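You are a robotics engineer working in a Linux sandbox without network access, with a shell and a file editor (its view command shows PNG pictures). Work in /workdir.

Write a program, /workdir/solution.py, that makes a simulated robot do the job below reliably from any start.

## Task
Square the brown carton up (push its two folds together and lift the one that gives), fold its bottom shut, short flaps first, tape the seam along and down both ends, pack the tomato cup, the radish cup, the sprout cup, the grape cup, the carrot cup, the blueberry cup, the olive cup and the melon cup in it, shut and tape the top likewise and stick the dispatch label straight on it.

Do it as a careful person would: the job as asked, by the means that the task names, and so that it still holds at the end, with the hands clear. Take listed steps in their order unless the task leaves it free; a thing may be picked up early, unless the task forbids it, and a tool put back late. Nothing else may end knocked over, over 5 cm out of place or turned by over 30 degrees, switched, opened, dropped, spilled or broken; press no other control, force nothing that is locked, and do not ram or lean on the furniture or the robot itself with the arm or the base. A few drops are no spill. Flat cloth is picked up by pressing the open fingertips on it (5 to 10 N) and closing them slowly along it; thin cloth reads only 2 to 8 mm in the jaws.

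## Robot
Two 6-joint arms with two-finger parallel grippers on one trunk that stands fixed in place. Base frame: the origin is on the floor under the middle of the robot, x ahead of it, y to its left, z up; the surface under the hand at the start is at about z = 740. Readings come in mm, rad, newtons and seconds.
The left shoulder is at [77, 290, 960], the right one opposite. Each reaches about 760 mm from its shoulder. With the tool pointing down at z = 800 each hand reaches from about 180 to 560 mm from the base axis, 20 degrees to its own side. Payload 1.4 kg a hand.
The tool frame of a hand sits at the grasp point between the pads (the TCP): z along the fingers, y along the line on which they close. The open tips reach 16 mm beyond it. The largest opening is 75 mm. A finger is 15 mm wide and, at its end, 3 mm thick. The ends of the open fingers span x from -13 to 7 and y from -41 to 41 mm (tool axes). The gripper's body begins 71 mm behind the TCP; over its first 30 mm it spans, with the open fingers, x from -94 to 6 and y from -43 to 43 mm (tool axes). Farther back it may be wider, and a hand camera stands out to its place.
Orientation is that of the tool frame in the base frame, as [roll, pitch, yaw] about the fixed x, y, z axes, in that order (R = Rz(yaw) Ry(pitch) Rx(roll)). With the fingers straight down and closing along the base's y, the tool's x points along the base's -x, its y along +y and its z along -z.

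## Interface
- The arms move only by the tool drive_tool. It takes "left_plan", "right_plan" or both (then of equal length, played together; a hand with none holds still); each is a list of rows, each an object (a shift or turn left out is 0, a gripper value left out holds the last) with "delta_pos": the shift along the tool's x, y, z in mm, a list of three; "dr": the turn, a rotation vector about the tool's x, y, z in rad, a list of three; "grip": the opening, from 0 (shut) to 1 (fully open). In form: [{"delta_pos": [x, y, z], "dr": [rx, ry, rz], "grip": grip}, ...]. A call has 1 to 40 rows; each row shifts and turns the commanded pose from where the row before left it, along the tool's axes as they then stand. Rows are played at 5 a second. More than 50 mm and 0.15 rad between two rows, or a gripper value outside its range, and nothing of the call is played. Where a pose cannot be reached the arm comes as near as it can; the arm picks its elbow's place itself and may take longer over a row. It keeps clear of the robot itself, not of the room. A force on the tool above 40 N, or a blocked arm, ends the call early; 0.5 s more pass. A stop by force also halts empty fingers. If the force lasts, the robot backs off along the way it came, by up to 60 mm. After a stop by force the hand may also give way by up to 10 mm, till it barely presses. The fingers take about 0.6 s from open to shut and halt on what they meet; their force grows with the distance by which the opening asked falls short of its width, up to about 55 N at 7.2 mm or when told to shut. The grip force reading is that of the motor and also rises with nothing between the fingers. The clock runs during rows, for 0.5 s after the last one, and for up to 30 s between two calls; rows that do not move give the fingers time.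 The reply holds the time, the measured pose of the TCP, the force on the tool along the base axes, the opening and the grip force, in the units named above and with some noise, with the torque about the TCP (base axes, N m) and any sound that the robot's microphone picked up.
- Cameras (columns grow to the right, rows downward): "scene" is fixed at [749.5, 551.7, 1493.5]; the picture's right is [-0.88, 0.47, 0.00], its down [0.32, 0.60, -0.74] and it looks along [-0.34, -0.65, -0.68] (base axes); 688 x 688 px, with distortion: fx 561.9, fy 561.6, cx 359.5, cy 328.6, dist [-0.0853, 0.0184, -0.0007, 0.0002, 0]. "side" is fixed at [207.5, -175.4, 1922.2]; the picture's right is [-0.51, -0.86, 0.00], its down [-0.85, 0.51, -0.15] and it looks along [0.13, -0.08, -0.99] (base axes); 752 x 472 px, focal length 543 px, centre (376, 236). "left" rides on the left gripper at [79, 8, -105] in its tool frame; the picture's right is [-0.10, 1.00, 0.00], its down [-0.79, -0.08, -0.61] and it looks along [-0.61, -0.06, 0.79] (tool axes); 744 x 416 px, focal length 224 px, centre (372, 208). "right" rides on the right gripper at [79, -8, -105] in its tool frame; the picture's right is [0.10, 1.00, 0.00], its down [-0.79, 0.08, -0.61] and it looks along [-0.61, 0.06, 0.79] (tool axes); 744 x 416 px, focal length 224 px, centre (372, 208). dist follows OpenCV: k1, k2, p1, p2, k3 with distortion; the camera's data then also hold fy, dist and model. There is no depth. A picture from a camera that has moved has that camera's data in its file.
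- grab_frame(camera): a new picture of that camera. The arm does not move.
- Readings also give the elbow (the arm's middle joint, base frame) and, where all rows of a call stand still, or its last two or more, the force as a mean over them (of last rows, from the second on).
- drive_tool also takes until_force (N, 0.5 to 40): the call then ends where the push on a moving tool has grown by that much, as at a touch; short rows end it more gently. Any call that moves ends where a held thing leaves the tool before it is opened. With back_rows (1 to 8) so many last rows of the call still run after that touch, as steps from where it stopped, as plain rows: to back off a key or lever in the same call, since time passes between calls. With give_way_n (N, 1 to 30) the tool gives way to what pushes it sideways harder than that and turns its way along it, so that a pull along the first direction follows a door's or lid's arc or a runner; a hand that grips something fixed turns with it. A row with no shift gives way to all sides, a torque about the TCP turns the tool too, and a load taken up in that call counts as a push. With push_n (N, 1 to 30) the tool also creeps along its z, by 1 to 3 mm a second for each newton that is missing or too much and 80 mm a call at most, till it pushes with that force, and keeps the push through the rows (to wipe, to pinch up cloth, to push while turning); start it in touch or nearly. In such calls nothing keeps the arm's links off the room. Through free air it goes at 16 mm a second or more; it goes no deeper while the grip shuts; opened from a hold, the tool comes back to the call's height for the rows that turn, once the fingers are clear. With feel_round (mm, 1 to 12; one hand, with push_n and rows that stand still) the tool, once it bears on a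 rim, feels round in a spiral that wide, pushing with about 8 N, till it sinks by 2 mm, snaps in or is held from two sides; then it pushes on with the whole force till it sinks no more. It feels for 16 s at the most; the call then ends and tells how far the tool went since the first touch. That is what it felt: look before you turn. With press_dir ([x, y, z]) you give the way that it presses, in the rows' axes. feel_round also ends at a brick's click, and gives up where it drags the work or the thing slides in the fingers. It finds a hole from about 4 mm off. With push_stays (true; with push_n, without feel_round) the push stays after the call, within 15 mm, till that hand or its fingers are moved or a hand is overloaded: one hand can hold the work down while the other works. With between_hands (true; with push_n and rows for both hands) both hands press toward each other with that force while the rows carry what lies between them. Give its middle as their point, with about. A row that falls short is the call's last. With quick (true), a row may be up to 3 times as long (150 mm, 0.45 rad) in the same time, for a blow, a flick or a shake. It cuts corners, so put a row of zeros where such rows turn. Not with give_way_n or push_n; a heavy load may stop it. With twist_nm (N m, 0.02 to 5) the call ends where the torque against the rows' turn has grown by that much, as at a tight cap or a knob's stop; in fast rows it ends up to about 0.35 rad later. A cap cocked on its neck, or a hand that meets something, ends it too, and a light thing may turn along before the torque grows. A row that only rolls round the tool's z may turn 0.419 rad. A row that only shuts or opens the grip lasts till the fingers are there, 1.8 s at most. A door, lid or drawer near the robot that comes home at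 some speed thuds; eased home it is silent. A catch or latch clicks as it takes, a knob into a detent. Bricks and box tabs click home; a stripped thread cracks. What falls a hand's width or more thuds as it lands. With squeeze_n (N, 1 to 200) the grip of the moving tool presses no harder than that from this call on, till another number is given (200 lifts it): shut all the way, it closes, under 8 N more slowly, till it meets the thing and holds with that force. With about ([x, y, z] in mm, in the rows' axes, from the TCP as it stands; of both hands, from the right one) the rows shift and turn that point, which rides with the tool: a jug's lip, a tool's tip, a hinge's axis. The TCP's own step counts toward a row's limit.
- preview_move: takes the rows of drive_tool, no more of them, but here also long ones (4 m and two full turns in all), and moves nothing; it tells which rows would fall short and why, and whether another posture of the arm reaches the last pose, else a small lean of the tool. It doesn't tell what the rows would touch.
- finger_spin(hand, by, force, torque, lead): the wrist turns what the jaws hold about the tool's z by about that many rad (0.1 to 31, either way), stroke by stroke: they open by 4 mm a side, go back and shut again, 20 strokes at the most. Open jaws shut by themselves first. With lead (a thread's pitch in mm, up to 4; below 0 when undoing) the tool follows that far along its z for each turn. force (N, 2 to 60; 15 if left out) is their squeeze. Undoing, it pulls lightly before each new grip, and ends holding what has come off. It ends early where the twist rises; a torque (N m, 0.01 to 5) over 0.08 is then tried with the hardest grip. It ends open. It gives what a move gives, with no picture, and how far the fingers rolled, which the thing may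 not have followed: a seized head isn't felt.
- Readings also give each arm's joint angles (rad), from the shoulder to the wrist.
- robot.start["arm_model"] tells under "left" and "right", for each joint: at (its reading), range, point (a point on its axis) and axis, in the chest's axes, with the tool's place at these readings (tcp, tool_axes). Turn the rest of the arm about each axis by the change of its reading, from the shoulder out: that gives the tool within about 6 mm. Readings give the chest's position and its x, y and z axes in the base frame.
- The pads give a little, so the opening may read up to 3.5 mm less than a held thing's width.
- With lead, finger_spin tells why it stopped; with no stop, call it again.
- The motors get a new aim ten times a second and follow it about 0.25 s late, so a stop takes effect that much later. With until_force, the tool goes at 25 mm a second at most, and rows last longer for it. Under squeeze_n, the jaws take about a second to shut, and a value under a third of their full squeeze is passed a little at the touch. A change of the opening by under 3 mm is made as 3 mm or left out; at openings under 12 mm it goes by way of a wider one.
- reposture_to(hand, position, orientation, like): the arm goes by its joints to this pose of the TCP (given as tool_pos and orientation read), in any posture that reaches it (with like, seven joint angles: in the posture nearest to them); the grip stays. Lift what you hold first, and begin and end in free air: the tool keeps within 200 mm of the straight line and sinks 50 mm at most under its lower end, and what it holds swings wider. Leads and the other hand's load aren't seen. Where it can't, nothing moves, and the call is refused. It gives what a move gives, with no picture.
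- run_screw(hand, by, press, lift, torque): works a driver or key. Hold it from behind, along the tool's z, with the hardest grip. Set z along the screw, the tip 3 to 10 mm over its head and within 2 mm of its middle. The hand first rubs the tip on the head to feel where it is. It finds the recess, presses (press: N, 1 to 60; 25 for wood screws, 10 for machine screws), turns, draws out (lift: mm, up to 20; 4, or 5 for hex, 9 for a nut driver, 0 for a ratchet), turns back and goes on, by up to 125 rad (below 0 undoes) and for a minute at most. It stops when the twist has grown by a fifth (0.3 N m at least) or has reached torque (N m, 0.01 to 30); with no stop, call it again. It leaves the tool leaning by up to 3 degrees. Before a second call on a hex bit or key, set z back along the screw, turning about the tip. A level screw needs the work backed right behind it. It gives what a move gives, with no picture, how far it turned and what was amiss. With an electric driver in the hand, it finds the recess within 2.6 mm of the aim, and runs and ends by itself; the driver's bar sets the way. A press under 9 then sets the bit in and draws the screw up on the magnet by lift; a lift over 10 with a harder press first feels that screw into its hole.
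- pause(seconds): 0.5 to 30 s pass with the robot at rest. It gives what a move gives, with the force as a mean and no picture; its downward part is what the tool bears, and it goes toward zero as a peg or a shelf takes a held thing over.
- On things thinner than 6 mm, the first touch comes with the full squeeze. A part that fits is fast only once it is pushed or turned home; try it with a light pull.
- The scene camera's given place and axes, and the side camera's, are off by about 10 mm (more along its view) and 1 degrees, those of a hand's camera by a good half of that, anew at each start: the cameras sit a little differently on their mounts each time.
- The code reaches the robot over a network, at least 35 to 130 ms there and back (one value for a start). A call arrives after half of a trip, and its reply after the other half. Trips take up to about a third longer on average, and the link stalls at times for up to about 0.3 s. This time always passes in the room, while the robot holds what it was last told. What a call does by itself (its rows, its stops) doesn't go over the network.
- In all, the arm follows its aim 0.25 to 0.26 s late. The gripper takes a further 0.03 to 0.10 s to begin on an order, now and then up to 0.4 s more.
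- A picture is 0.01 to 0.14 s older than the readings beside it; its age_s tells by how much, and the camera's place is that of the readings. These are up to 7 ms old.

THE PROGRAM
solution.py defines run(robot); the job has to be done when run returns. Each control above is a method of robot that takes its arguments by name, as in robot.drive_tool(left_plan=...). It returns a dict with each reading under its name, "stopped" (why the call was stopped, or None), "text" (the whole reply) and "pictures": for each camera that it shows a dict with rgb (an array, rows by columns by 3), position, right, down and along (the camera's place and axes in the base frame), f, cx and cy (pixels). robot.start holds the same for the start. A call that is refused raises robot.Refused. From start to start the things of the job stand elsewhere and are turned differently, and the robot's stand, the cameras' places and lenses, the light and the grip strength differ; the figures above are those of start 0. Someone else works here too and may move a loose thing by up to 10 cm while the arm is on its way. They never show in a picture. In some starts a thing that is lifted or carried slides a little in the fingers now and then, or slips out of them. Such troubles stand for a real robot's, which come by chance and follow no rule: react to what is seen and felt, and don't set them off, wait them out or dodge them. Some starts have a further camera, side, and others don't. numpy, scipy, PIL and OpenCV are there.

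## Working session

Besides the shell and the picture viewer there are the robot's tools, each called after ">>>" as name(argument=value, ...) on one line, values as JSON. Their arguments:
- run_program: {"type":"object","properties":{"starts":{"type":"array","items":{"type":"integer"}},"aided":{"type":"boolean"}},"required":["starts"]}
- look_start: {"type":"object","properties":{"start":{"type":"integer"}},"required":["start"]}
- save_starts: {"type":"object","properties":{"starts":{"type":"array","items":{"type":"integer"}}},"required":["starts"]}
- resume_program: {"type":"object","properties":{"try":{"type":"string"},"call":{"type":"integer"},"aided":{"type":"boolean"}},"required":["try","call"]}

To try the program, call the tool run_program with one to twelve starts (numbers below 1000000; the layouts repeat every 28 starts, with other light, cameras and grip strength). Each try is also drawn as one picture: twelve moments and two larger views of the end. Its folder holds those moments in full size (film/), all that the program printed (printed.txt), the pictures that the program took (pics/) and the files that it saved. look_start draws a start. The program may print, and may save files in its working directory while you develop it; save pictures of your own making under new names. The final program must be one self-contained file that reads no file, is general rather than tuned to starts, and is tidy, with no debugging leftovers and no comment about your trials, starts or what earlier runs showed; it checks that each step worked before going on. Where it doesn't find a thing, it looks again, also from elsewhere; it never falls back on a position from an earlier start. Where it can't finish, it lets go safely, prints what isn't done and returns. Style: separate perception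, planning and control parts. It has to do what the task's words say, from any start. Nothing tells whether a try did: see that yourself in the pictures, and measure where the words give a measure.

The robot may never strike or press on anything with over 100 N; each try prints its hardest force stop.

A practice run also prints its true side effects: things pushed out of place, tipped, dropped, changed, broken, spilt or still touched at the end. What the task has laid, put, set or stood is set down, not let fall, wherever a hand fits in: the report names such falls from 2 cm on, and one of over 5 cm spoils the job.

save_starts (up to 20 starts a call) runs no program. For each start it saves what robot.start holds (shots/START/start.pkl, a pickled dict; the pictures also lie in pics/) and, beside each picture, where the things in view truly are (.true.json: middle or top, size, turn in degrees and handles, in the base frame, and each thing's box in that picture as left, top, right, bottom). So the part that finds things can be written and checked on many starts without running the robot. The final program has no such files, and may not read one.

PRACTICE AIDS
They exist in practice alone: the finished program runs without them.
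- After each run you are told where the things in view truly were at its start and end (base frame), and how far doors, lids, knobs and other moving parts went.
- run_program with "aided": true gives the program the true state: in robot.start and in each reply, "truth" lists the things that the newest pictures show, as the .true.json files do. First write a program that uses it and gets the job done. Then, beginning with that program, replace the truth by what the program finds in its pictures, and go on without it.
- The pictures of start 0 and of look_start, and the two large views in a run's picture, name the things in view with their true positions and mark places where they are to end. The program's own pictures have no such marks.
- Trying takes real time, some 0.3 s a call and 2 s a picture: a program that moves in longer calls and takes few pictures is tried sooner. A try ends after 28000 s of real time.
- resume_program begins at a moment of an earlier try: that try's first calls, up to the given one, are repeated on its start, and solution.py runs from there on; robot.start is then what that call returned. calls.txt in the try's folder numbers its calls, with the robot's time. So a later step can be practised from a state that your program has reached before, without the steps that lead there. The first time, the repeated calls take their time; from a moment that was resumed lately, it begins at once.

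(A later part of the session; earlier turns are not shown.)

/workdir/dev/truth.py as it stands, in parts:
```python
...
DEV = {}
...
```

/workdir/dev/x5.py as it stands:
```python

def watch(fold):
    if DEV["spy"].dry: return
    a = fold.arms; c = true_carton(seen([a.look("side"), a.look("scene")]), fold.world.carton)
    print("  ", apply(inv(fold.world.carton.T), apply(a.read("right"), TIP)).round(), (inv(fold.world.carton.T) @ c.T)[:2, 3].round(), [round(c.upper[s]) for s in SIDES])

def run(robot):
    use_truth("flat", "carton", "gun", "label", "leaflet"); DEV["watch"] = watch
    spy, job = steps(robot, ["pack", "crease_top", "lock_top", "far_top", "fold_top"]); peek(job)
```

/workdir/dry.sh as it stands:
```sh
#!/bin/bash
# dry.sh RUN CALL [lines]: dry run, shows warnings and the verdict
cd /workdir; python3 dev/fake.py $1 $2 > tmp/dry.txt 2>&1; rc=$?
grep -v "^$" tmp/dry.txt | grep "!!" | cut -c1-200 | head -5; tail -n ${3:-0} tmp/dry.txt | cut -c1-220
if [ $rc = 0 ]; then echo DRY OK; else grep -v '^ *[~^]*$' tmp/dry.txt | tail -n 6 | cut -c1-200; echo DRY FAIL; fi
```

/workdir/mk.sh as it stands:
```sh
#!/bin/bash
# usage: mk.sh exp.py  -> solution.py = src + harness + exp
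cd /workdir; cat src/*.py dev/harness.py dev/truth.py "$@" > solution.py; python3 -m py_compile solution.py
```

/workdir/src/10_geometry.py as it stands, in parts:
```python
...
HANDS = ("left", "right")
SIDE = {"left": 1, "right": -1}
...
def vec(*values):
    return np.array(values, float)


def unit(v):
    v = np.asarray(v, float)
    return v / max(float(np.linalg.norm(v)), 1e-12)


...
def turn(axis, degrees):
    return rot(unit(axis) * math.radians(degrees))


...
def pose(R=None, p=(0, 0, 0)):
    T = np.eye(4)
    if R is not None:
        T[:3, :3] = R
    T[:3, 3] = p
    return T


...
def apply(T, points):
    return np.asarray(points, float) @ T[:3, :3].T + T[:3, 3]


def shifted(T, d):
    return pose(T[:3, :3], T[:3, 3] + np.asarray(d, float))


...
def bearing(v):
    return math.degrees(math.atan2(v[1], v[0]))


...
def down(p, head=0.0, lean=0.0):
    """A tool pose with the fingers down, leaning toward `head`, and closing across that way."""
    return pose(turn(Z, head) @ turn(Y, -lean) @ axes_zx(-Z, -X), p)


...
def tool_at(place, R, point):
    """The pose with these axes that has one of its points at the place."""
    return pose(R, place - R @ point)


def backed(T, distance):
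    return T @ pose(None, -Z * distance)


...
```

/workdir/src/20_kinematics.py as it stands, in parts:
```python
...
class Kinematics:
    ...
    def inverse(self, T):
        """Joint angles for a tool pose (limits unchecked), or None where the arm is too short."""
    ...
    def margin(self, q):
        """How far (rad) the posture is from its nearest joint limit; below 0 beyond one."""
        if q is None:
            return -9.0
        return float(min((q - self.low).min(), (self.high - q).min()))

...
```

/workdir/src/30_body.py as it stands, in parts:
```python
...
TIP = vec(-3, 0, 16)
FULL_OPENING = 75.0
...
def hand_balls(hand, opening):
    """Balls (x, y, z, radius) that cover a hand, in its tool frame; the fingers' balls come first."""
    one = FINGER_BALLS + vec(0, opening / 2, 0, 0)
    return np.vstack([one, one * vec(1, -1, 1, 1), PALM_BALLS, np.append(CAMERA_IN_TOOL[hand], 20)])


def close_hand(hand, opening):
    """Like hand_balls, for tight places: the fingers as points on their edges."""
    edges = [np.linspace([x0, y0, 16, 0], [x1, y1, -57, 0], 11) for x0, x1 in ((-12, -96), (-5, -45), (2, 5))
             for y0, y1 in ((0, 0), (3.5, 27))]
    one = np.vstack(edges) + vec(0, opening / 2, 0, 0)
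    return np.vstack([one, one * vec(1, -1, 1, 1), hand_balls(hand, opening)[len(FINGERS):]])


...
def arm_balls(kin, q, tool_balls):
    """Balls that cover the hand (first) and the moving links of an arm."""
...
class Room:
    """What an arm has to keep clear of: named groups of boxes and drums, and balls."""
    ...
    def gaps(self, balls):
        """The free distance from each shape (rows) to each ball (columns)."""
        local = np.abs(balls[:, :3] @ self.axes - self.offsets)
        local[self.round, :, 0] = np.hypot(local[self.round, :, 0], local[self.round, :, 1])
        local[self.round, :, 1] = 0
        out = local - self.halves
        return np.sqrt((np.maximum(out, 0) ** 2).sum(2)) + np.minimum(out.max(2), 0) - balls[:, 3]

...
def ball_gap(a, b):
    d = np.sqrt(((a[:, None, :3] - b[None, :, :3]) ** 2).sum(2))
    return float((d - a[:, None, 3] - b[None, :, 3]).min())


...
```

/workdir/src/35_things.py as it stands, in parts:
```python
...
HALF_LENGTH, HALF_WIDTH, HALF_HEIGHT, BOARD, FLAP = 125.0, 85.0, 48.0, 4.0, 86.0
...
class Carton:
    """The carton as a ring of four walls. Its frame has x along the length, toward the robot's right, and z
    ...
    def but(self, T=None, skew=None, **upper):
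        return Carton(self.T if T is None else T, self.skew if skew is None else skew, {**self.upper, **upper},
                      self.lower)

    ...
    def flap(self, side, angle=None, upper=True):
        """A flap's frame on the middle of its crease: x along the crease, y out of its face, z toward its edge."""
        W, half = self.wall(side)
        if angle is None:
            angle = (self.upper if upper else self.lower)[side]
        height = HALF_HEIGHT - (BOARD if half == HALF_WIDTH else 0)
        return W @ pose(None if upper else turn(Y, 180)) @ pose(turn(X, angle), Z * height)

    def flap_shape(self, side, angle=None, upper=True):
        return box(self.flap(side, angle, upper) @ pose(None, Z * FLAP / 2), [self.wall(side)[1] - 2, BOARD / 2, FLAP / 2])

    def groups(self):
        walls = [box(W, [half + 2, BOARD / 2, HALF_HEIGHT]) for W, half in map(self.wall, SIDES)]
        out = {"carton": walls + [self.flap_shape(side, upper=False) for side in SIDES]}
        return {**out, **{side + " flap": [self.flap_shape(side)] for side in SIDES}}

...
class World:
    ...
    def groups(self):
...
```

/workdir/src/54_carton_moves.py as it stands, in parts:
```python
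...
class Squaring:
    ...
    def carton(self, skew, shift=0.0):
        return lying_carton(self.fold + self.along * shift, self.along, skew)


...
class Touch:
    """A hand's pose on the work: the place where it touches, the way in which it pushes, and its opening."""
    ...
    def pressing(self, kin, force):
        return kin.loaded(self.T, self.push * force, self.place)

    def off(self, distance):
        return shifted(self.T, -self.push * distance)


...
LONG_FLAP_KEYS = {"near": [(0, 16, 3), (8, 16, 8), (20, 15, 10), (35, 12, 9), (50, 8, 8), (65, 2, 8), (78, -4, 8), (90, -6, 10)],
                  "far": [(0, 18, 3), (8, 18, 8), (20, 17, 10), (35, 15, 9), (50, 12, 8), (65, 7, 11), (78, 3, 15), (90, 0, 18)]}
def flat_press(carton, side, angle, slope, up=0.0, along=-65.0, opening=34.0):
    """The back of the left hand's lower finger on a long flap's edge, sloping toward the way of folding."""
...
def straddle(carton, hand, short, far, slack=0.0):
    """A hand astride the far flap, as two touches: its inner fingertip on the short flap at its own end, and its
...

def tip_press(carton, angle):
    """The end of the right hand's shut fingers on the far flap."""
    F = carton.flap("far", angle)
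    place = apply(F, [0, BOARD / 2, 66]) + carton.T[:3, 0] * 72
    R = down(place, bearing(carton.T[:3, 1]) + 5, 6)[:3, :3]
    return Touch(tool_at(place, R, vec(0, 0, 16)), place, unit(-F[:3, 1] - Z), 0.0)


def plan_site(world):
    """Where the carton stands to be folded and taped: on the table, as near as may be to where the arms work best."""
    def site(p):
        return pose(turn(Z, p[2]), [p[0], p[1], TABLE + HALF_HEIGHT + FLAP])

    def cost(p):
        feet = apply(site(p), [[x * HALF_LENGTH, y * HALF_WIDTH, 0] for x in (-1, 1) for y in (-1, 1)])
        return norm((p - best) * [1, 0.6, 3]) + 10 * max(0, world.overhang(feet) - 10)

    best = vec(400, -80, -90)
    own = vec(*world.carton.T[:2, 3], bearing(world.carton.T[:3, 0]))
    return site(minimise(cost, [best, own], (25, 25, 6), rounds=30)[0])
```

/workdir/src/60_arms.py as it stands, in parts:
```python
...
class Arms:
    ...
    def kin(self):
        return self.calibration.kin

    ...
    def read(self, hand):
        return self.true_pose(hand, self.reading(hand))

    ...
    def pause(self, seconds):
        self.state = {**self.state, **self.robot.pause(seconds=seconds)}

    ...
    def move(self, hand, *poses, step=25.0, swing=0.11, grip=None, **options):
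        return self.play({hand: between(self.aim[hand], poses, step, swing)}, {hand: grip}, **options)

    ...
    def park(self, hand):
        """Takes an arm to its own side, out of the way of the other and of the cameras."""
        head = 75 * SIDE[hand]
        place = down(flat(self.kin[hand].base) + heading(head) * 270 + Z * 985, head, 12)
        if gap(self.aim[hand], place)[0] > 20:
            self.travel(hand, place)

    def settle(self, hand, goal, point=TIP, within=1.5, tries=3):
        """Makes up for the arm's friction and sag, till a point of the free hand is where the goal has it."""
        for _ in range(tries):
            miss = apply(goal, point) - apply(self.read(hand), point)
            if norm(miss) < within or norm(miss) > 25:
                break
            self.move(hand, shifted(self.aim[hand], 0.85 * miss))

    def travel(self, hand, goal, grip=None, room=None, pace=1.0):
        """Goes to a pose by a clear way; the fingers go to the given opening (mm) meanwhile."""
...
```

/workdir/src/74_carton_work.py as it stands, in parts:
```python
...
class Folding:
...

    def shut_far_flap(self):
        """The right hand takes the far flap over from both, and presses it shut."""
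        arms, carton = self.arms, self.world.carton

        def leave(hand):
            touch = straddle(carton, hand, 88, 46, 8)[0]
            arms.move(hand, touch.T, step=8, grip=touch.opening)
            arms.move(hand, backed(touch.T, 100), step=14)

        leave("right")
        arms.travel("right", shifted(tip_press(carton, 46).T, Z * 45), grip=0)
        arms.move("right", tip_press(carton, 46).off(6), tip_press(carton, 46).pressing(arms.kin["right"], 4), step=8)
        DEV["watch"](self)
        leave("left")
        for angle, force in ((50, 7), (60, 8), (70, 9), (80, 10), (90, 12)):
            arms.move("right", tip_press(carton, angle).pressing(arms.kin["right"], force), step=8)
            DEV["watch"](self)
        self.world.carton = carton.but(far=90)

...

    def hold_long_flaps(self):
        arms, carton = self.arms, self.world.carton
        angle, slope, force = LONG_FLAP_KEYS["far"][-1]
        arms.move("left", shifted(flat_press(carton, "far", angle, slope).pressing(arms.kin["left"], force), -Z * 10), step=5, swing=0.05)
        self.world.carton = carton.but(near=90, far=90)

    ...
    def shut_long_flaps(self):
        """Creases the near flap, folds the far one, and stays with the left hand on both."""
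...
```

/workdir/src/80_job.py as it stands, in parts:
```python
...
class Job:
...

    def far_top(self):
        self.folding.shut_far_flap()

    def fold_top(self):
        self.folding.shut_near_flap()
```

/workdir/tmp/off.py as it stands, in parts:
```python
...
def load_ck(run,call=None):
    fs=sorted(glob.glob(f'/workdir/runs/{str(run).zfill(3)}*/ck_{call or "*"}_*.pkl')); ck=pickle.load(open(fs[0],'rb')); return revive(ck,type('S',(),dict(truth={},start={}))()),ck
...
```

```bash
cd /workdir && grep -v " look " runs/087_start11/trace.txt | awk '$1>=603 && $1<=646' | cut -c1-190; ls runs/087_start11/pics | tail -40 | grep png | tr '\n' ' '; cat mont.py | head -30
```

```text
605 1129.5 lock_short_fla:1887 L[466 113 952] e[4 3 1] a1 F[ 1 -1  2] o74.5 
606 1132.6 lock_short_fla:1887 R[ 461 -156  954] e[-5 -1  2] a1 F[0 0 0] o75.1 
607 1134.6 lock_short_fla:1888 L[478  84 885] e[3 4 0] a0 F[0 1 3] o74.5 R[ 475 -126  888] e[-4 -2  3] a1 F[-3 -1  1] o75.1 
608 1136.0 lean_on:1883     L[477  76 868] e[4 4 2] a1 F[0 1 5] o74.5 R[ 474 -118  871] e[-4 -2  4] a1 F[ 0 -1  4] o75.1 
609 1137.7 lean_on:1883     L[486  75 857] e[19 -7 17] a5 F[-3  2 19] o75.1 R[ 484 -120  860] e[13  5 19] a5 F[-5 -2 21] o75.1 
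610 1139.5 lean_on:1883     L[482  77 857] e[32 -6 20] a8 F[ 1  3 23] o57.2 R[ 482 -122  860] e[28  4 23] a9 F[-2 -1 22] o54.9 
611 1140.6 lean_on:1883     L[479  77 858] e[37 -7 23] a9 F[-1  3 22] o44.1 R[ 476 -121  860] e[32  5 24] a11 F[ 0 -1 22] o44.6 
612 1141.8 lean_on:1883     L[471  77 858] e[38 -9 25] a10 F[ 1  3 21] o44.1 R[ 468 -122  859] e[33  7 26] a11 F[ 1 -2 19] o43.7 
613 1143.1 lean_on:1883     L[462  77 855] e[ 38 -11  27] a10 F[ 0  2 16] o43.6 R[ 456 -123  853] e[30  8 25] a10 F[ 2 -2 13] o43.9 
614 1144.3 lean_on:1883     L[453  77 852] e[ 36 -13  29] a10 F[ 5 -2  9] o39.8 R[ 446 -122  850] e[28 11 28] a10 F[8 3 7] o39.8 
615 1146.0 lean_on:1883     L[447  76 851] e[ 34 -14  34] a11 F[ 4 -1 10] o38.2 R[ 441 -121  848] e[27 12 33] a10 F[ 5  1 10] o36.7 
616 1147.3 lean_on:1883     L[443  76 850] e[ 31 -14  36] a11 F[ 3  0 11] o34.4 R[ 437 -122  847] e[25 11 36] a11 F[ 2 -1 12] o33.7 
617 1149.7 leave:1901       R[ 444 -118  864] e[-3 -4  2] a1 F[-1  0 -2] o36.5 
618 1151.9 leave:1902       R[ 375 -158  922] e[-2 -3  2] a1 F[4 2 0] o36.7 
619 1156.1 shut_far_flap:1905 R[ 426 -100  948] e[-4 -2  2] a1 F[-9 -4 -2] o0.0 
620 1158.1 shut_far_flap:1906 R[431 -98 903] e[8 1 5] a4 F[4 1 4] o0.0 
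623 1160.7 leave:1901       L[450  71 867] e[7 2 4] a1 F[-3  2  2] o38.3 
624 1162.9 leave:1902       L[378 110 921] e[5 1 0] a0 F[ 5 -2  0] o38.3 
625 1163.9 shut_far_flap:1910 R[ 416 -103  894] e[-1 -3  1] a2 F[6 1 1] o0.0 
628 1165.2 shut_far_flap:1910 R[ 411 -104  885] e[-1 -3  1] a2 F[7 3 1] o0.0 
631 1166.6 shut_far_flap:1910 R[ 407 -104  872] e[-1 -4 -1] a1 F[5 2 1] o0.0 
634 1167.9 shut_far_flap:1910 R[ 409 -103  861] e[ 1 -3  0] a2 F[6 2 1] o0.0 
637 1169.3 shut_far_flap:1910 R[ 411 -102  853] e[ 1 -3  5] a2 F[6 1 8] o0.0 
640 1171.9 press_long_fla:1931 L[334  35 987] e[5 3 0] a1 F[0 0 3] o34.4 
641 1173.3 press_long_fla:1934 L[335  37 973] e[ 6  3 17] a5 F[-2  2  9] o34.0 
642 1174.6 press_long_fla:1934 L[346  37 969] e[ 6 -2 29] a9 F[-4  2 12] o33.7 
643 1175.8 press_long_fla:1934 L[360  31 962] e[ 4 -9 35] a11 F[-9  2 13] o33.5 
644 1177.0 press_long_fla:1934 L[382  31 958] e[  5 -10  42] a12 F[-13  11  17] o33.1 
645 1178.4 press_long_fla:1934 L[401  25 948] e[  6 -16  54] a16 F[-12   3  22] o32.9 
646 1179.8 press_long_fla:1934 L[416  19 932] e[  9 -23  62] a17 F[-15  12  28] o33.1 
667_scene.png 668_side.png 685_side.png 686_scene.png 690_side.png 691_scene.png 693_side.png 694_scene.png 696_side.png 697_scene.png 699_side.png 700_scene.png 702_side.png 703_scene.png 713_side.png 714_scene.png 717_side.png 718_scene.png 719_scene.png 720_side.png import sys,glob,cv2,numpy as np,os
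# mont.py run pattern [cols] [scale] [first:last]
run=sys.argv[1]
if run=='last': run=sorted(glob.glob('runs/*'),key=os.path.getmtime)[-1]
elif not os.path.isdir(run): run=glob.glob(f'runs/{int(run):03d}_*')[0]
pats=sys.argv[2].split(',')
fs=sorted(f for p in pats for f in glob.glob(f'{run}/pics/*{p}*.png') if not os.path.basename(f).startswith('000'))
cols=int(sys.argv[3]) if len(sys.argv)>3 else 2
sc=float(sys.argv[4]) if len(sys.argv)>4 else 1
if len(sys.argv)>5 and sys.argv[5]!=':':
    a,b=sys.argv[5].split(':'); fs=fs[int(a) if a else None:int(b) if b else None]
crop=[int(v) for v in sys.argv[6].split(',')] if len(sys.argv)>6 else None
ims=[]
for f in fs:
    im=cv2.imread(f)
    if crop: im=im[crop[1]:crop[3],crop[0]:crop[2]]
    im=cv2.resize(im,None,fx=sc,fy=sc,interpolation=cv2.INTER_AREA if sc<1 else cv2.INTER_CUBIC)
    cv2.putText(im,os.path.basename(f)[:-4],(4,14),0,0.5,(0,255,255),1); ims.append(im)
H=max(i.shape[0] for i in ims);W=max(i.shape[1] for i in ims)
rows=(len(ims)+cols-1)//cols
out=np.zeros((rows*H,cols*W,3),np.uint8)
for k,i in enumerate(ims): out[k//cols*H:k//cols*H+i.shape[0],k%cols*W:k%cols*W+i.shape[1]]=i
cv2.imwrite('tmp/m.png',out); print(run,len(ims),out.shape)
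```

```bash
cd /workdir && cat src/52_grips.py src/72_handling.py
```

```text
# ============================================== planning: cups and the tape gun

LID_SKIRT = 55.0


def cup_grip(foot, head, lean):
    """The pads on the lid of an upright cup. A hand that leans far takes it with its very ends."""
    return tool_at(foot + Z * LID_SKIRT, down(foot, head, lean)[:3, :3], vec(-6, 0, np.interp(abs(lean), [35, 65], [2, 9])))


def grip_options(kin, hand, room, foot, lean):
    """The least strain with which a hand at this lean takes or leaves a cup, and its heading then."""
    balls, options = hand_balls(hand, FULL_OPENING), []
    for aside in range(-180, 180, 15) if abs(lean) < 50 else range(-30, 31, 5):
        head = bearing(foot - kin.base) + aside
        grip = cup_grip(foot, head, lean)
        if kin.slack(grip) > 0:
            poses = (grip, shifted(grip, Z * 70))
            options.append((max(strain(kin, T, room, balls, want=18)[0] for T in poses) + abs(aside) / 1000, head))
    return min(options, default=(9.0, 0.0))


def plan_cup_move(kin, hand, room, foot, spots):
    """The best (strain, lean, heading at the cup, spot, heading there) by which to move a cup to one of the spots."""
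    plans = []
    for lean in (0, 15, 30, 42, 52, 60, 66):
        value, head = grip_options(kin, hand, room, foot, lean)
        for rank, spot in enumerate(spots if value < 1 else []):
            there, last = grip_options(kin, hand, room, spot, lean)
            plans.append((max(value, there) + lean / 250 + rank / 40, lean, head, spot, last))
            if there < 0.3:
                break
    return min(plans, key=lambda plan: plan[0], default=(9.0,))


def free_spots(world, room, near, keep_out):
    """Places on the table with room for a cup and a hand round it, those closest to `near` first."""
    grid = plane_grid((150, -750), (800, 650), 25.0, TABLE).reshape(-1, 3)
    balls = np.column_stack([grid + Z * 30, np.full(len(grid), CUP_RADIUS)])
    gaps = room.without("table").gaps(balls).min(0)
    if len(keep_out):
        apart = np.linalg.norm(balls[:, None, :3] - keep_out[None, :, :3], axis=2) - keep_out[:, 3] - CUP_RADIUS
        gaps = np.minimum(gaps, apart.min(1) + 10)
    spots = [(norm(p - near) - 2 * min(free, 70), k) for k, (p, free) in enumerate(zip(grid, gaps))
             if free > 32 and world.overhang([p]) < -15]
    return [grid[k] for _, k in sorted(spots)[:24]]


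SLOTS = [((-84, 21), (-93, 58)), ((-88, -21), (-95, -58)), ((87, 21), (94, 58)), ((87, -21), (94, -58)),
         ((-50, 0),), ((11, 21), (1, 58)), ((11, -21), (1, -58)), ((48, 0),)]
FLOOR, RELEASE = -42.0, 61.0


def on_floor(carton, spot):
    """The floor lies lower between the short flaps."""
    return apply(carton.T, [*spot, FLOOR - (BOARD if abs(spot[0]) < HALF_LENGTH - FLAP else 0)])


def plan_packing(kin, hand, room, carton, spot, lean):
    """How a hand at this lean stands a cup near a spot in the carton: the strain, and its poses from above the flaps down."""
    fingers, things = close_hand(hand, RELEASE), room.without("table")

    def way_in(p):
        foot = on_floor(carton, spot + p[1:])
        inward, outward = flat(carton.T[:3, 3] - foot), turn(cross(foot - kin.base, Z), 18)
        grip = cup_grip(np.zeros(3), bearing(carton.T[:3, 0] * SIDE[hand]) + p[0], lean)
        return [pose(outward, foot + Z * 190 + 0.2 * inward) @ grip] \
            + [shifted(grip, foot + Z * up + inward * share) for up, share in ((80, 0.08), (36, 0), (0, 0))]

    def trouble(p):
        way, cup = way_in(p), np.append(on_floor(carton, spot + p[1:]) + Z * 50, CUP_RADIUS)
        value = max(strain(kin, way[-1], room, fingers, want=9)[0], *[1 - kin.slack(T) / 0.25 for T in way[:2]],
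                    1 - things.gaps(cup[None]).min() / 9)
        return value + abs(p[0]) / 150 + norm(p[1:]) / 30

    p, value = minimise(trouble, [(aside, 0, 0) for aside in range(-24, 25, 8)], (4, 1.5, 1.5), rounds=10)
    return value, way_in(p)


def plan_cup_into(kin, hand, room, carton, foot, spot):
    """The best (strain, lean, heading at the cup, poses in the carton) by which to pack a cup."""
    middle, plans = np.interp(spot[0] * SIDE[hand], [-85, -50, 10, 50, 88], [-27, -16, 6, 31, 45]), []
    for lean in middle + vec(-3, 0, 4):
        value, head = grip_options(kin, hand, room, foot, lean)
        there, way = plan_packing(kin, hand, room, carton, spot, lean)
        plans.append((max(value, there) + 0.1 * min(value, there) + abs(lean) / 400, lean, head, way))
    return min(plans, key=lambda plan: plan[0])


def plan_nudge(kin, hand, room, start, goal):
    """The poses by which the backs of the shut fingers slide a cup from beside the carton's middle to its wall, where
    open fingers do not fit. The more they roll toward the cup, the lower they meet it."""
    push, fingers = unit(goal - start), close_hand(hand, 0)
    across = cross(push, Z)
    head = bearing(across * np.sign(across @ (start - kin.base)))

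    def behind_cup(p, foot, up, roll):
        R = turn(across, roll) @ down(foot, head + p[0], p[1])[:3, :3]
        return tool_at(foot - push * CUP_RADIUS + Z * (LID_SKIRT + up), R, vec(-12, 8 * np.sign(R[:, 1] @ push), 2))

    def poses(p):
        keys = (start - 4 * push, 38, p[2]), (start - 3 * push, 3, p[2]), ((start + goal) / 2, -6, p[2:].mean()), (goal + 6 * push, -8, p[3])
        return [behind_cup(p, *key) for key in (*keys, (goal - 16 * push, 45, p[2]))]

    def trouble(p):
        crowded = max(strain(kin, T, room, fingers, want=9)[0] for T in poses(p)[1:4])
        return max(crowded, 0.4) + abs(p[0]) / 50 + (abs(p[2] - 5) + abs(p[3] - 16)) / 100

    return poses(minimise(trouble, [(0, lean, 4, roll) for lean in (5, 40) for roll in (6, 14)], (3, 4, 2, 3), rounds=12)[0])


CARRY_GRIP = pose(axes_zy(-Z, Y), [15, 0, 0])
TAPING_GRIP = pose(axes_zy(-Z, -Y), [40, 0, 0])


def plan_gun_rest(kin, world, room, keep_out):
    """A place for the lying gun where the hand can leave it and take it again the other way round."""
    balls, things = hand_balls("right", 52), room.without("table").plus(work=keep_out)

    def gun_at_rest(p):
        return pose(turn(Z, p[2]), [p[0], p[1], TABLE + GUN_HEIGHT])

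    def trouble(p):
        G = gun_at_rest(p)
        values = [strain(kin, shifted(G @ grip, Z * up), room, balls, want=12)[0]
                  for grip in (CARRY_GRIP, TAPING_GRIP) for up in (0, 110)]
        return max(*values, 1 - things.gaps(placed(G, GUN_BALLS)).min() / 22,
                   1 + world.overhang(apply(G, [[20, 0, 0], [118, 26, 0], [200, -10, 0]])) / 25)

    home = world.gun[:3, 3]
    seeds = [(home[0] + x, home[1] + y, bearing(home + vec(x, y, 0) - kin.base) + yaw)
             for x in (-40, 30, 100) for y in (-200, -130, -60, 10) for yaw in (-95, 80, 100)]
    p, _ = minimise(lambda p: max(trouble(p), 0.2) + norm(p[:2] - home[:2]) / 3000, seeds, (30, 30, 12), rounds=20)
    return gun_at_rest(p), trouble(p)


# =============================================== control: cups and the tape gun

class Handling:
    """Takes, carries and sets down the cups and the tape gun."""

    def __init__(self, arms, eyes):
        self.arms, self.eyes, self.world = arms, eyes, arms.world

    def hand_for(self, name):
        hand = "left" if self.world.cups[name][1] > -130 else "right"
        self.arms.park(OTHER[hand])
        return hand

    def take_cup(self, hand, name, head, lean):
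        """False if the cup is no longer where it was seen, or has not come with the hand."""
        arms, foot = self.arms, self.world.cups[name]
        grip = cup_grip(foot, head, lean)
        arms.travel(hand, shifted(grip, Z * 70), grip=FULL_OPENING)
        arms.move(hand, shifted(grip, Z * 38))
        arms.settle(hand, shifted(grip, Z * 38))
        self.eyes.note_cups(arms.look(hand))
        if norm(self.world.cups[name] - foot) > 5:
            arms.move(hand, shifted(grip, Z * 70))
            return False
        arms.move(hand, shifted(arms.aim[hand], -Z * 38), step=15)
        arms.grip(hand, 0, 2, squeeze_n=12)
        if not 44 < arms.opening(hand) < 58:
            arms.grip(hand, FULL_OPENING, 2)
            arms.move(hand, shifted(grip, Z * 70))
            return False
        del self.world.cups[name]
        arms.load[hand] = Load(placed(inv(grip), cup_balls(foot)), 0.5)
        arms.move(hand, shifted(grip, Z * 80), step=20)
        return True

    def leave_cup(self, hand, name, foot, head, lean):
        arms, grip = self.arms, cup_grip(foot, head, lean)
        arms.travel(hand, shifted(grip, Z * 80))
        arms.move(hand, shifted(grip, Z * 15), shifted(grip, -Z), step=15)
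        arms.let_go(hand, FULL_OPENING)
        self.world.cups[name] = foot
        arms.move(hand, shifted(grip, Z * 70), step=20)

    def shift_cup(self, name, near, keep_out):
        """Stands a cup on a free spot of the table, close to `near` and clear of the given balls."""
        arms, world, hand = self.arms, self.world, self.hand_for(name)
        for _ in range(4):
            foot = self.eyes.cup(hand, name)
            room = arms.room(hand).without(name)
            value, *plan = plan_cup_move(arms.kin[hand], hand, room, foot, free_spots(world, room, near, keep_out))
            if value > 1.3:
                break
            lean, head, spot, last = plan
            if self.take_cup(hand, name, head, lean):
                return self.leave_cup(hand, name, spot, last, lean)
        raise Trouble("there is no way to move the %s cup" % name)

    def reach_into_carton(self, hand, poses, **options):
        """Finds out on the first of the poses how far the hand is off, and makes up for it on the others."""
        arms = self.arms
        arms.move(hand, poses[0], step=15)
        arms.settle(hand, poses[0], np.zeros(3), within=1.0)
        bias = arms.aim[hand][:3, 3] - poses[0][:3, 3]
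        arms.move(hand, *[shifted(T, bias) for T in poses[1:]], **options)

    def lower_into_carton(self, hand, name, slot, way):
        arms, world = self.arms, self.world
        arms.travel(hand, way[0])
        self.reach_into_carton(hand, [*way[1:3], shifted(way[3], -Z * 2)], step=10)
        arms.let_go(hand, RELEASE)
        arms.move(hand, shifted(arms.aim[hand], Z * 38), step=15)
        arms.move(hand, way[1], step=15, grip=0)
        start = apply(way[3], vec(-6, 0, 2)) * [1, 1, 0] + on_floor(world.carton, slot[0]) * Z
        if len(slot) > 1:
            nudger = "right" if slot[0][0] < -60 else hand
            poses = plan_nudge(arms.kin[nudger], nudger, Room(world.groups()), start, on_floor(world.carton, slot[1]))
            if nudger != hand:
                arms.move(hand, way[0])
                arms.park(hand)
                hand = nudger
                arms.travel(hand, shifted(poses[0], Z * 110), grip=0)
            self.reach_into_carton(hand, poses, step=7)
        world.cups[name] = on_floor(world.carton, slot[-1])
        world.packed.append(name)
        arms.move(hand, way[1] if len(slot) == 1 else shifted(arms.aim[hand], Z * 40))

    def pack(self, name, slot):
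        """Stands a cup in a slot of the carton, if need be by way of a handier spot on the table."""
        arms, world, relays = self.arms, self.world, 0
        for _ in range(6):
            hand = self.hand_for(name)
            foot = self.eyes.cup(hand, name)
            kin, room = arms.kin[hand], arms.room(hand).without(name)
            value, lean, head, way = plan_cup_into(kin, hand, room, world.carton, foot, vec(*slot[0]))
            print("  pack", name, round(value, 2), round(lean), round(grip_options(kin, hand, room, foot, lean)[0], 2), why(kin, way[-1], room, close_hand(hand, RELEASE)))
            if relays < 2 and grip_options(kin, hand, room, foot, lean)[0] > 0.8:
                self.shift_cup(name, flat(kin.base) + X * (340 - 40 * relays) + Z * TABLE, np.zeros((0, 4)))
                relays += 1
            elif value < 1.5 and self.take_cup(hand, name, head, lean):
                return self.lower_into_carton(hand, name, slot, way)
        raise Trouble("there is no way to pack the %s cup" % name)

    def clear(self, balls, keep_out):
        """Moves the cups that stand among the balls out of the way."""
        for name, foot in list(self.world.cups.items()):
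            if Room({name: [cup_shape(foot)]}).clearance(balls) < 12:
                self.shift_cup(name, foot, np.vstack([balls, keep_out]))

    def take_gun(self, grip):
        arms, hand = self.arms, "right"
        T = self.eyes.gun() @ grip
        arms.travel(hand, shifted(T, Z * 110), grip=52)
        arms.move(hand, shifted(T, Z * 45))
        arms.settle(hand, shifted(T, Z * 45))
        arms.move(hand, shifted(arms.aim[hand], -Z * 45), step=15)
        arms.grip(hand, 0, 2, squeeze_n=200)
        if not 17 < arms.opening(hand) < 25:
            raise Trouble("the tape gun is not in the fingers")
        self.world.gun, arms.load[hand] = None, gun_load(grip)
        arms.move(hand, shifted(T, Z * 90), step=15)

    def leave_gun(self, G, grip):
        arms, hand, T = self.arms, "right", G @ grip
        arms.travel(hand, shifted(T, Z * 90), pace=0.6)
        arms.move(hand, shifted(T, Z * 15), T, step=15)
        arms.let_go(hand, 52)
        self.world.gun = G
        arms.move(hand, shifted(T, Z * 110))
```

```bash
cd /workdir && cat src/30_body.py | sed -n 1,62p; grep -n "def strain" -A14 src/50_paths.py; sed -n 20,75p src/35_things.py; cat tmp/off.py
```

```text
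# ======================================================= models: the robot

TABLE = 740.0
TIP = vec(-3, 0, 16)
FULL_OPENING = 75.0
CAMERA_IN_TOOL = {"left": vec(79, 8, -105), "right": vec(79, -8, -105)}
FINGER_BALLS = np.array([[-3, 1, 12, 4.5], [-5, 2, 3, 9], [-5, 4, -12, 11], [-24, 3, -14, 9], [-6, 8, -32, 13],
                         [-27, 7, -34, 12], [-48, 5, -36, 10], [-6, 15, -58, 16], [-34, 15, -58, 16],
                         [-60, 14, -58, 16], [-83, 14, -62, 16]], float)
FINGERTIPS = [0, 1, len(FINGER_BALLS), len(FINGER_BALLS) + 1]
FINGER_ENDS = [k + n for n in (0, len(FINGER_BALLS)) for k in range(4)]
FINGERS = list(range(2 * len(FINGER_BALLS)))
PALM_BALLS = np.array([[-12, 26, -84, 20], [-12, -26, -84, 20], [-76, 26, -84, 20], [-76, -26, -84, 20],
                       [-44, 18, -92, 28], [-44, -18, -92, 28], [-44, 0, -128, 35], [-44, 0, -166, 36],
                       [12, 0, -98, 14], [38, 0, -101, 9], [57, 0, -103, 9]], float)


def box(T, half):
    return T, np.asarray(half, float), False


def drum(T, radius, half_height):
    return T, vec(radius, radius, half_height), True


def hand_balls(hand, opening):
    """Balls (x, y, z, radius) that cover a hand, in its tool frame; the fingers' balls come first."""
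    one = FINGER_BALLS + vec(0, opening / 2, 0, 0)
    return np.vstack([one, one * vec(1, -1, 1, 1), PALM_BALLS, np.append(CAMERA_IN_TOOL[hand], 20)])


def close_hand(hand, opening):
    """Like hand_balls, for tight places: the fingers as points on their edges."""
    edges = [np.linspace([x0, y0, 16, 0], [x1, y1, -57, 0], 11) for x0, x1 in ((-12, -96), (-5, -45), (2, 5))
             for y0, y1 in ((0, 0), (3.5, 27))]
    one = np.vstack(edges) + vec(0, opening / 2, 0, 0)
    return np.vstack([one, one * vec(1, -1, 1, 1), hand_balls(hand, opening)[len(FINGERS):]])


def placed(T, balls):
    return np.column_stack([apply(T, balls[:, :3]), balls[:, 3]])


def arm_balls(kin, q, tool_balls):
    """Balls that cover the hand (first) and the moving links of an arm."""
    links = kin.chain(q)
    shoulder, elbow, pitch = (apply(links[k], kin.points[k + 1]) for k in range(3))
    wrist = apply(links[3], kin.wrist0)
    motor = wrist + 1.4 * (apply(links[3], kin.points[4]) - wrist)
    along = unit(pitch - elbow)
    knee = elbow + 14 * along + 56 * cross(along, links[0][:3, :3] @ kin.side0)
    centres = [motor, (motor + pitch) / 2] + [pitch + (knee - pitch) * s for s in (0, 0.2, 0.4, 0.6, 0.8, 1)] \
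        + [elbow + (shoulder - elbow) * s for s in (0, 0.15, 0.3)]
    radii = [36, 36, 42, 38, 38, 42, 48, 48, 48, 42, 42]
    return np.vstack([placed(links[-1] @ kin.tool0, tool_balls), np.column_stack([centres, radii])])


class Room:
    """What an arm has to keep clear of: named groups of boxes and drums, and balls."""

91:def strain(kin, T, room, tool_balls, skip=None, want=25.0):
92-    """How awkward a tool pose is: 0 with room to spare, 1 at a joint's end or in touch, more beyond.
93-    The balls that `skip` picks may touch. Also gives the arm's balls."""
94-    q = kin.inverse(T)
95-    if q is None:
96-        return 6 + norm(T[:3, 3] - kin.base) / 200, None
97-    balls = arm_balls(kin, q, tool_balls)
98-    tested = balls if skip is None else np.delete(balls, skip, 0)
99-    return max(0.0, 1 - kin.margin(q) / 0.35, 1 - room.clearance(tested) / want), balls
100-
101-
102-def camera_mount(hand):
103-    return pose(axes_zx([-0.61, -0.06 * SIDE[hand], 0.79], [-0.10 * SIDE[hand], 1, 0]), CAMERA_IN_TOOL[hand])
104-
105-


NO_LOAD = Load(np.zeros((0, 4)))


def gun_load(grip):
    return Load(placed(inv(grip), GUN_BALLS), GUN_WEIGHT, apply(inv(grip), GUN_CENTRE))


class Carton:
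    """The carton as a ring of four walls. Its frame has x along the length, toward the robot's right, and z
    through the opening that is being worked on. Flap angles run from 0 (straight on) to 90 (shut)."""

    def __init__(self, T, skew=90.0, upper=None, lower=None):
        self.T, self.skew = T, skew
        self.upper = dict(upper or dict.fromkeys(SIDES, 0.0))
        self.lower = dict(lower or dict.fromkeys(SIDES, 0.0))

    def but(self, T=None, skew=None, **upper):
        return Carton(self.T if T is None else T, self.skew if skew is None else skew, {**self.upper, **upper},
                      self.lower)

    def wall(self, side):
        """A wall's frame (x along it, y outward, z as the carton's) at its middle, and its half length."""
        slant = vec(cosd(self.skew), sind(self.skew), 0)
        across = vec(slant[1], -slant[0], 0)
        out, middle, half = {"left": (-across, -X * HALF_LENGTH, HALF_WIDTH), "right": (across, X * HALF_LENGTH, HALF_WIDTH),
                             "near": (-Y, -slant * HALF_WIDTH, HALF_LENGTH), "far": (Y, slant * HALF_WIDTH, HALF_LENGTH)}[side]
        return self.T @ pose(axes_zy(Z, out), middle + out * BOARD / 2), half

    def flap(self, side, angle=None, upper=True):
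        """A flap's frame on the middle of its crease: x along the crease, y out of its face, z toward its edge."""
        W, half = self.wall(side)
        if angle is None:
            angle = (self.upper if upper else self.lower)[side]
        height = HALF_HEIGHT - (BOARD if half == HALF_WIDTH else 0)
        return W @ pose(None if upper else turn(Y, 180)) @ pose(turn(X, angle), Z * height)

    def flap_shape(self, side, angle=None, upper=True):
        return box(self.flap(side, angle, upper) @ pose(None, Z * FLAP / 2), [self.wall(side)[1] - 2, BOARD / 2, FLAP / 2])

    def groups(self):
        walls = [box(W, [half + 2, BOARD / 2, HALF_HEIGHT]) for W, half in map(self.wall, SIDES)]
        out = {"carton": walls + [self.flap_shape(side, upper=False) for side in SIDES]}
        return {**out, **{side + " flap": [self.flap_shape(side)] for side in SIDES}}

    def shapes(self):
        return [shape for group in self.groups().values() for shape in group]

    def set_down(self):
        lowest = min(T[2, 3] - np.abs(T[2, :3]) @ half for T, half, _ in self.shapes())
        return self.but(shifted(self.T, Z * (TABLE - lowest)))

    def turned_over(self):
        """The same carton in a frame whose z goes through the other opening."""
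        swap = {"left": "left", "right": "right", "near": "far", "far": "near"}
import sys,pickle,glob,os,numpy as np
sys.path.insert(0,'/workdir/tmp')
src=''.join(open(f).read() for f in sorted(glob.glob('/workdir/src/*.py')))+open('/workdir/dev/harness.py').read()+open('/workdir/dev/truth.py').read()
exec(compile(src,'src','exec'),globals())
from lay import truth
def load_ck(run,call=None):
    fs=sorted(glob.glob(f'/workdir/runs/{str(run).zfill(3)}*/ck_{call or "*"}_*.pkl')); ck=pickle.load(open(fs[0],'rb')); return revive(ck,type('S',(),dict(truth={},start={}))()),ck
def load_views(run,name='views.pkl'):
    return [thaw(v) for v in pickle.load(open(glob.glob(f'/workdir/runs/{str(run).zfill(3)}*/{name}')[0],'rb'))]
```

```bash
cd /workdir && cat > tmp/t1.py <<'EOF'
exec(open('/workdir/tmp/off.py').read())
job,ck=load_ck(87,602); kin=job.arms.kin
def strad(carton, hand, short, far, out, y0, r0=45, extra=4):
    along, F = carton.T[:3, 0], carton.flap(hand, short)
    R = turn(along, max(12, far + extra)) @ down(along, bearing(along * SIDE[hand]), out)[:3, :3]
    tip = apply(F, [0, BOARD / 2, r0]) + carton.T[:3, 1] * y0
    edge = apply(carton.flap("far", far), [0, BOARD / 2, FLAP]) - along * SIDE[hand] * 85
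    outward = R[:, 1] * SIDE[hand]
    opening = min(FULL_OPENING, (edge - tip) @ outward - 2)
    return tool_at(tip, R, TIP - Y * SIDE[hand] * (opening / 2 + 2)), opening
for cx in (375,410):
  c=Carton(pose(turn(Z,-90),[cx,-25,790]))
  room=Room({"near":[c.flap_shape("near")],"table":job.world.groups()["table"]})
  for out,y0,extra in ((24,51,4),(45,45,0),(55,45,0),(45,35,-6),(55,35,-6),(45,25,-12),(55,25,-12)):
    s=""
    for far in (0,25,46,66,72):
        for hand in HANDS:
            T,o=strad(c,hand,98,far,out,y0,45,extra); q=kin[hand].inverse(T)
            s+=" %s"%("X" if q is None else "%.2f/%.0f"%(kin[hand].margin(q),room.gaps(arm_balls(kin[hand],q,close_hand(hand,o))).min()))
        s+=" o%.0f |"%o
    print(cx,out,y0,s)
EOF
python3 tmp/t1.py
```

```text
375 24 51  1.08/87 0.92/87 o55 | 0.91/55 0.82/55 o41 | 0.58/3 0.46/3 o35 | 0.16/-33 0.07/-33 o26 | -0.09/-34 -0.21/-34 o23 |
375 45 45  0.90/83 0.79/83 o61 | 0.77/57 0.74/57 o42 | 0.47/18 0.41/18 o35 | 0.01/-7 0.01/-7 o25 | -0.22/-11 -0.26/-11 o21 |
375 55 45  0.71/80 0.59/80 o61 | 0.73/57 0.64/57 o42 | 0.45/21 0.42/21 o35 | -0.07/-2 -0.02/-2 o25 | -0.27/-6 -0.26/-6 o21 |
375 45 35  0.91/73 0.79/73 o70 | 0.83/59 0.81/59 o43 | 0.50/17 0.45/17 o36 | 0.20/-12 0.20/-12 o24 | -0.04/-18 -0.05/-18 o20 |
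375 55 35  0.71/73 0.59/73 o70 | 0.77/59 0.62/59 o43 | 0.48/20 0.45/20 o36 | 0.09/-7 0.16/-7 o24 | -0.13/-13 -0.09/-13 o20 |
375 45 25  0.91/63 0.79/63 o75 | 0.89/61 0.80/61 o44 | 0.55/18 0.51/18 o38 | 0.30/-16 0.22/-16 o25 | 0.15/-21 0.16/-21 o20 |
375 55 25  0.72/63 0.59/63 o75 | 0.73/61 0.60/61 o44 | 0.52/20 0.50/20 o38 | 0.25/-11 0.24/-12 o25 | 0.04/-18 0.11/-18 o20 |
410 24 51  1.04/87 0.89/87 o55 | 1.04/55 0.89/55 o41 | 0.69/3 0.58/3 o35 | 0.22/-33 0.15/-33 o26 | -0.01/-34 -0.10/-34 o23 |
410 45 45  0.89/83 0.78/83 o61 | 0.92/57 0.79/57 o42 | 0.60/18 0.55/18 o35 | 0.12/-7 0.13/-7 o25 | -0.09/-11 -0.11/-11 o21 |
410 55 45  0.70/80 0.59/80 o61 | 0.77/57 0.63/57 o42 | 0.59/21 0.57/21 o35 | 0.06/-2 0.11/-2 o25 | -0.13/-6 -0.10/-6 o21 |
410 45 35  0.89/73 0.78/73 o70 | 0.94/59 0.81/59 o43 | 0.64/17 0.59/17 o36 | 0.29/-12 0.32/-12 o24 | 0.07/-18 0.08/-18 o20 |
410 55 35  0.70/73 0.59/73 o70 | 0.74/59 0.61/59 o43 | 0.62/20 0.60/20 o36 | 0.20/-7 0.28/-7 o24 | 0.01/-13 0.06/-13 o20 |
410 45 25  0.89/63 0.78/63 o75 | 0.91/61 0.79/61 o44 | 0.69/18 0.65/18 o38 | 0.43/-16 0.35/-16 o25 | 0.25/-21 0.28/-21 o20 |
410 55 25  0.70/63 0.59/63 o75 | 0.71/61 0.59/61 o44 | 0.66/20 0.65/20 o38 | 0.36/-11 0.38/-12 o25 | 0.16/-18 0.24/-18 o20 |
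```

```bash
cd /workdir && cat > tmp/t2.py <<'EOF'
exec(open('/workdir/tmp/t1.py').read().split("for cx in")[0])
def pinch(carton, far, out, r, x):
    along=carton.T[:3,0]
    R = turn(along, far) @ down(along, bearing(-along), out)[:3, :3]
    return tool_at(apply(carton.flap("far",far),[0,0,r])+along*x, R, vec(-5,0,0))
for cx in (375,410):
  c=Carton(pose(turn(Z,-90),[cx,-25,790]))
  room=Room({"near":[c.flap_shape("near",a) for a in range(0,91,5)]})
  lefts=[arm_balls(kin["left"],kin["left"].inverse(flat_press(c,"near",a,s).T),hand_balls("left",34)) for a,s,f in LONG_FLAP_KEYS["near"]]
  def rep(T,o):
    q=kin["right"].inverse(T)
    if q is None: return "X"
    b=arm_balls(kin["right"],q,close_hand("right",o)); b2=arm_balls(kin["right"],q,hand_balls("right",o))
    return "%.2f near %.0f left %.0f o%.0f"%(kin["right"].margin(q),room.gaps(b).min(),min(ball_gap(b2,l) for l in lefts),o)
  for out,y0,r0 in ((45,51,45),(55,51,45),(55,60,45),(55,60,30),(62,60,35)):
    print(cx,"straddle",out,y0,r0,rep(*strad(c,"right",98,46,out,y0,r0)))
  for far,out,r,x in ((46,45,55,105),(46,55,55,105),(52,50,55,105),(46,24,70,95),(46,35,65,105)):
    print(cx,"pinch",far,out,r,x,rep(pinch(c,far,out,r,x),4))
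EOF
python3 tmp/t2.py
```

```text
375 straddle 45 51 45 0.38 near -22 left 71 o35
375 straddle 55 51 45 0.40 near -21 left 90 o35
375 straddle 55 60 45 0.43 near -21 left 91 o30
375 straddle 55 60 30 0.42 near -6 left 105 o28
375 straddle 62 60 35 0.46 near -2 left 114 o29
375 pinch 46 45 55 105 0.42 near -3 left 82 o4
375 pinch 46 55 55 105 0.42 near -1 left 99 o4
375 pinch 52 50 55 105 0.33 near -19 left 89 o4
375 pinch 46 24 70 95 0.50 near -8 left 37 o4
375 pinch 46 35 65 105 0.42 near -4 left 64 o4
410 straddle 45 51 45 0.52 near -22 left 71 o35
410 straddle 55 51 45 0.54 near -21 left 90 o35
410 straddle 55 60 45 0.57 near -21 left 91 o30
410 straddle 55 60 30 0.57 near -6 left 105 o28
410 straddle 62 60 35 0.51 near -2 left 114 o29
410 pinch 46 45 55 105 0.55 near -3 left 82 o4
410 pinch 46 55 55 105 0.57 near -1 left 99 o4
410 pinch 52 50 55 105 0.47 near -19 left 89 o4
410 pinch 46 24 70 95 0.61 near -8 left 37 o4
410 pinch 46 35 65 105 0.55 near -4 left 64 o4
```

```bash
cd /workdir && python3 - <<'EOF'
p='src/54_carton_moves.py'; s=open(p).read()
a=s.index('def tip_press'); b=s.index('def plan_site')
s=s[:a]+'''def far_hook(carton, angle, off=0.0, opening=44.0):
    """The pad of the right hand's outer finger on the far flap. It pushes from nearly straight above, so that the
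    carton does not slide."""
    F, along = carton.flap("far", angle), carton.T[:3, 0]
    place = apply(F, [0, BOARD / 2 + off, 66]) + along * 80
    R = turn(along, np.interp(angle, [45, 90], [18, 0])) @ down(place, bearing(-along), 18)[:3, :3]
    return Touch(tool_at(place, R, vec(-3, -opening / 2, 15)), place, unit(-F[:3, 1] - 1.5 * Z), opening)


'''+s[b:]
open(p,'w').write(s)
p='src/74_carton_work.py'; s=open(p).read()
a=s.index('    def shut_far_flap'); b=s.index('    def hold_long_flaps')
s=s[:a]+'''    def crease_far_flap(self):
        """The right hand takes the far flap over from both, and creases it."""
        arms, carton, kin = self.arms, self.world.carton, self.arms.kin["right"]

        def leave(hand, far):
            touch = straddle(carton, hand, 88, far, 14)[0]
            arms.move(hand, touch.T, step=8, grip=touch.opening)
            arms.move(hand, backed(touch.T, 100), step=14)

        leave("right", 46)
        first = far_hook(carton, 46)
        arms.travel("right", shifted(first.T, Z * 45), grip=first.opening)
        arms.move("right", first.off(10), step=12)
        arms.settle("right", first.off(10))
        for angle, force in ((46, 5), (52, 9), (54, 9)):
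            arms.move("right", far_hook(carton, angle).pressing(kin, force), step=6)
            DEV["watch"](self)
        leave("left", 46)
        for angle, force in ((60, 9), (75, 9), (88, 10)):
            arms.move("right", far_hook(carton, angle).pressing(kin, force), step=8)
            DEV["watch"](self)
        arms.pause(6)
        arms.move("right", *[far_hook(carton, angle).T for angle in (80, 65, 50)], shifted(far_hook(carton, 50).T, Z * 60), step=12)
        self.world.carton = carton.but(far=50)

'''+s[b:]
open(p,'w').write(s)
p='src/80_job.py'; s=open(p).read()
a=s.index('    def far_top')
s=s[:a]+'''    def far_top(self):
        self.folding.crease_far_flap()

    def fold_top(self):
        self.eyes.carton()
        self.arms.park("right")
        self.folding.shut_long_flaps()
'''
open(p,'w').write(s)
EOF
./mk.sh dev/x5.py; ./dry.sh 086 602 6
```

```text
== lock_top done: call 616, t 1143
== far_top done: call 630, t 1163
== fold_top done: call 654, t 1197
DRY OK
```

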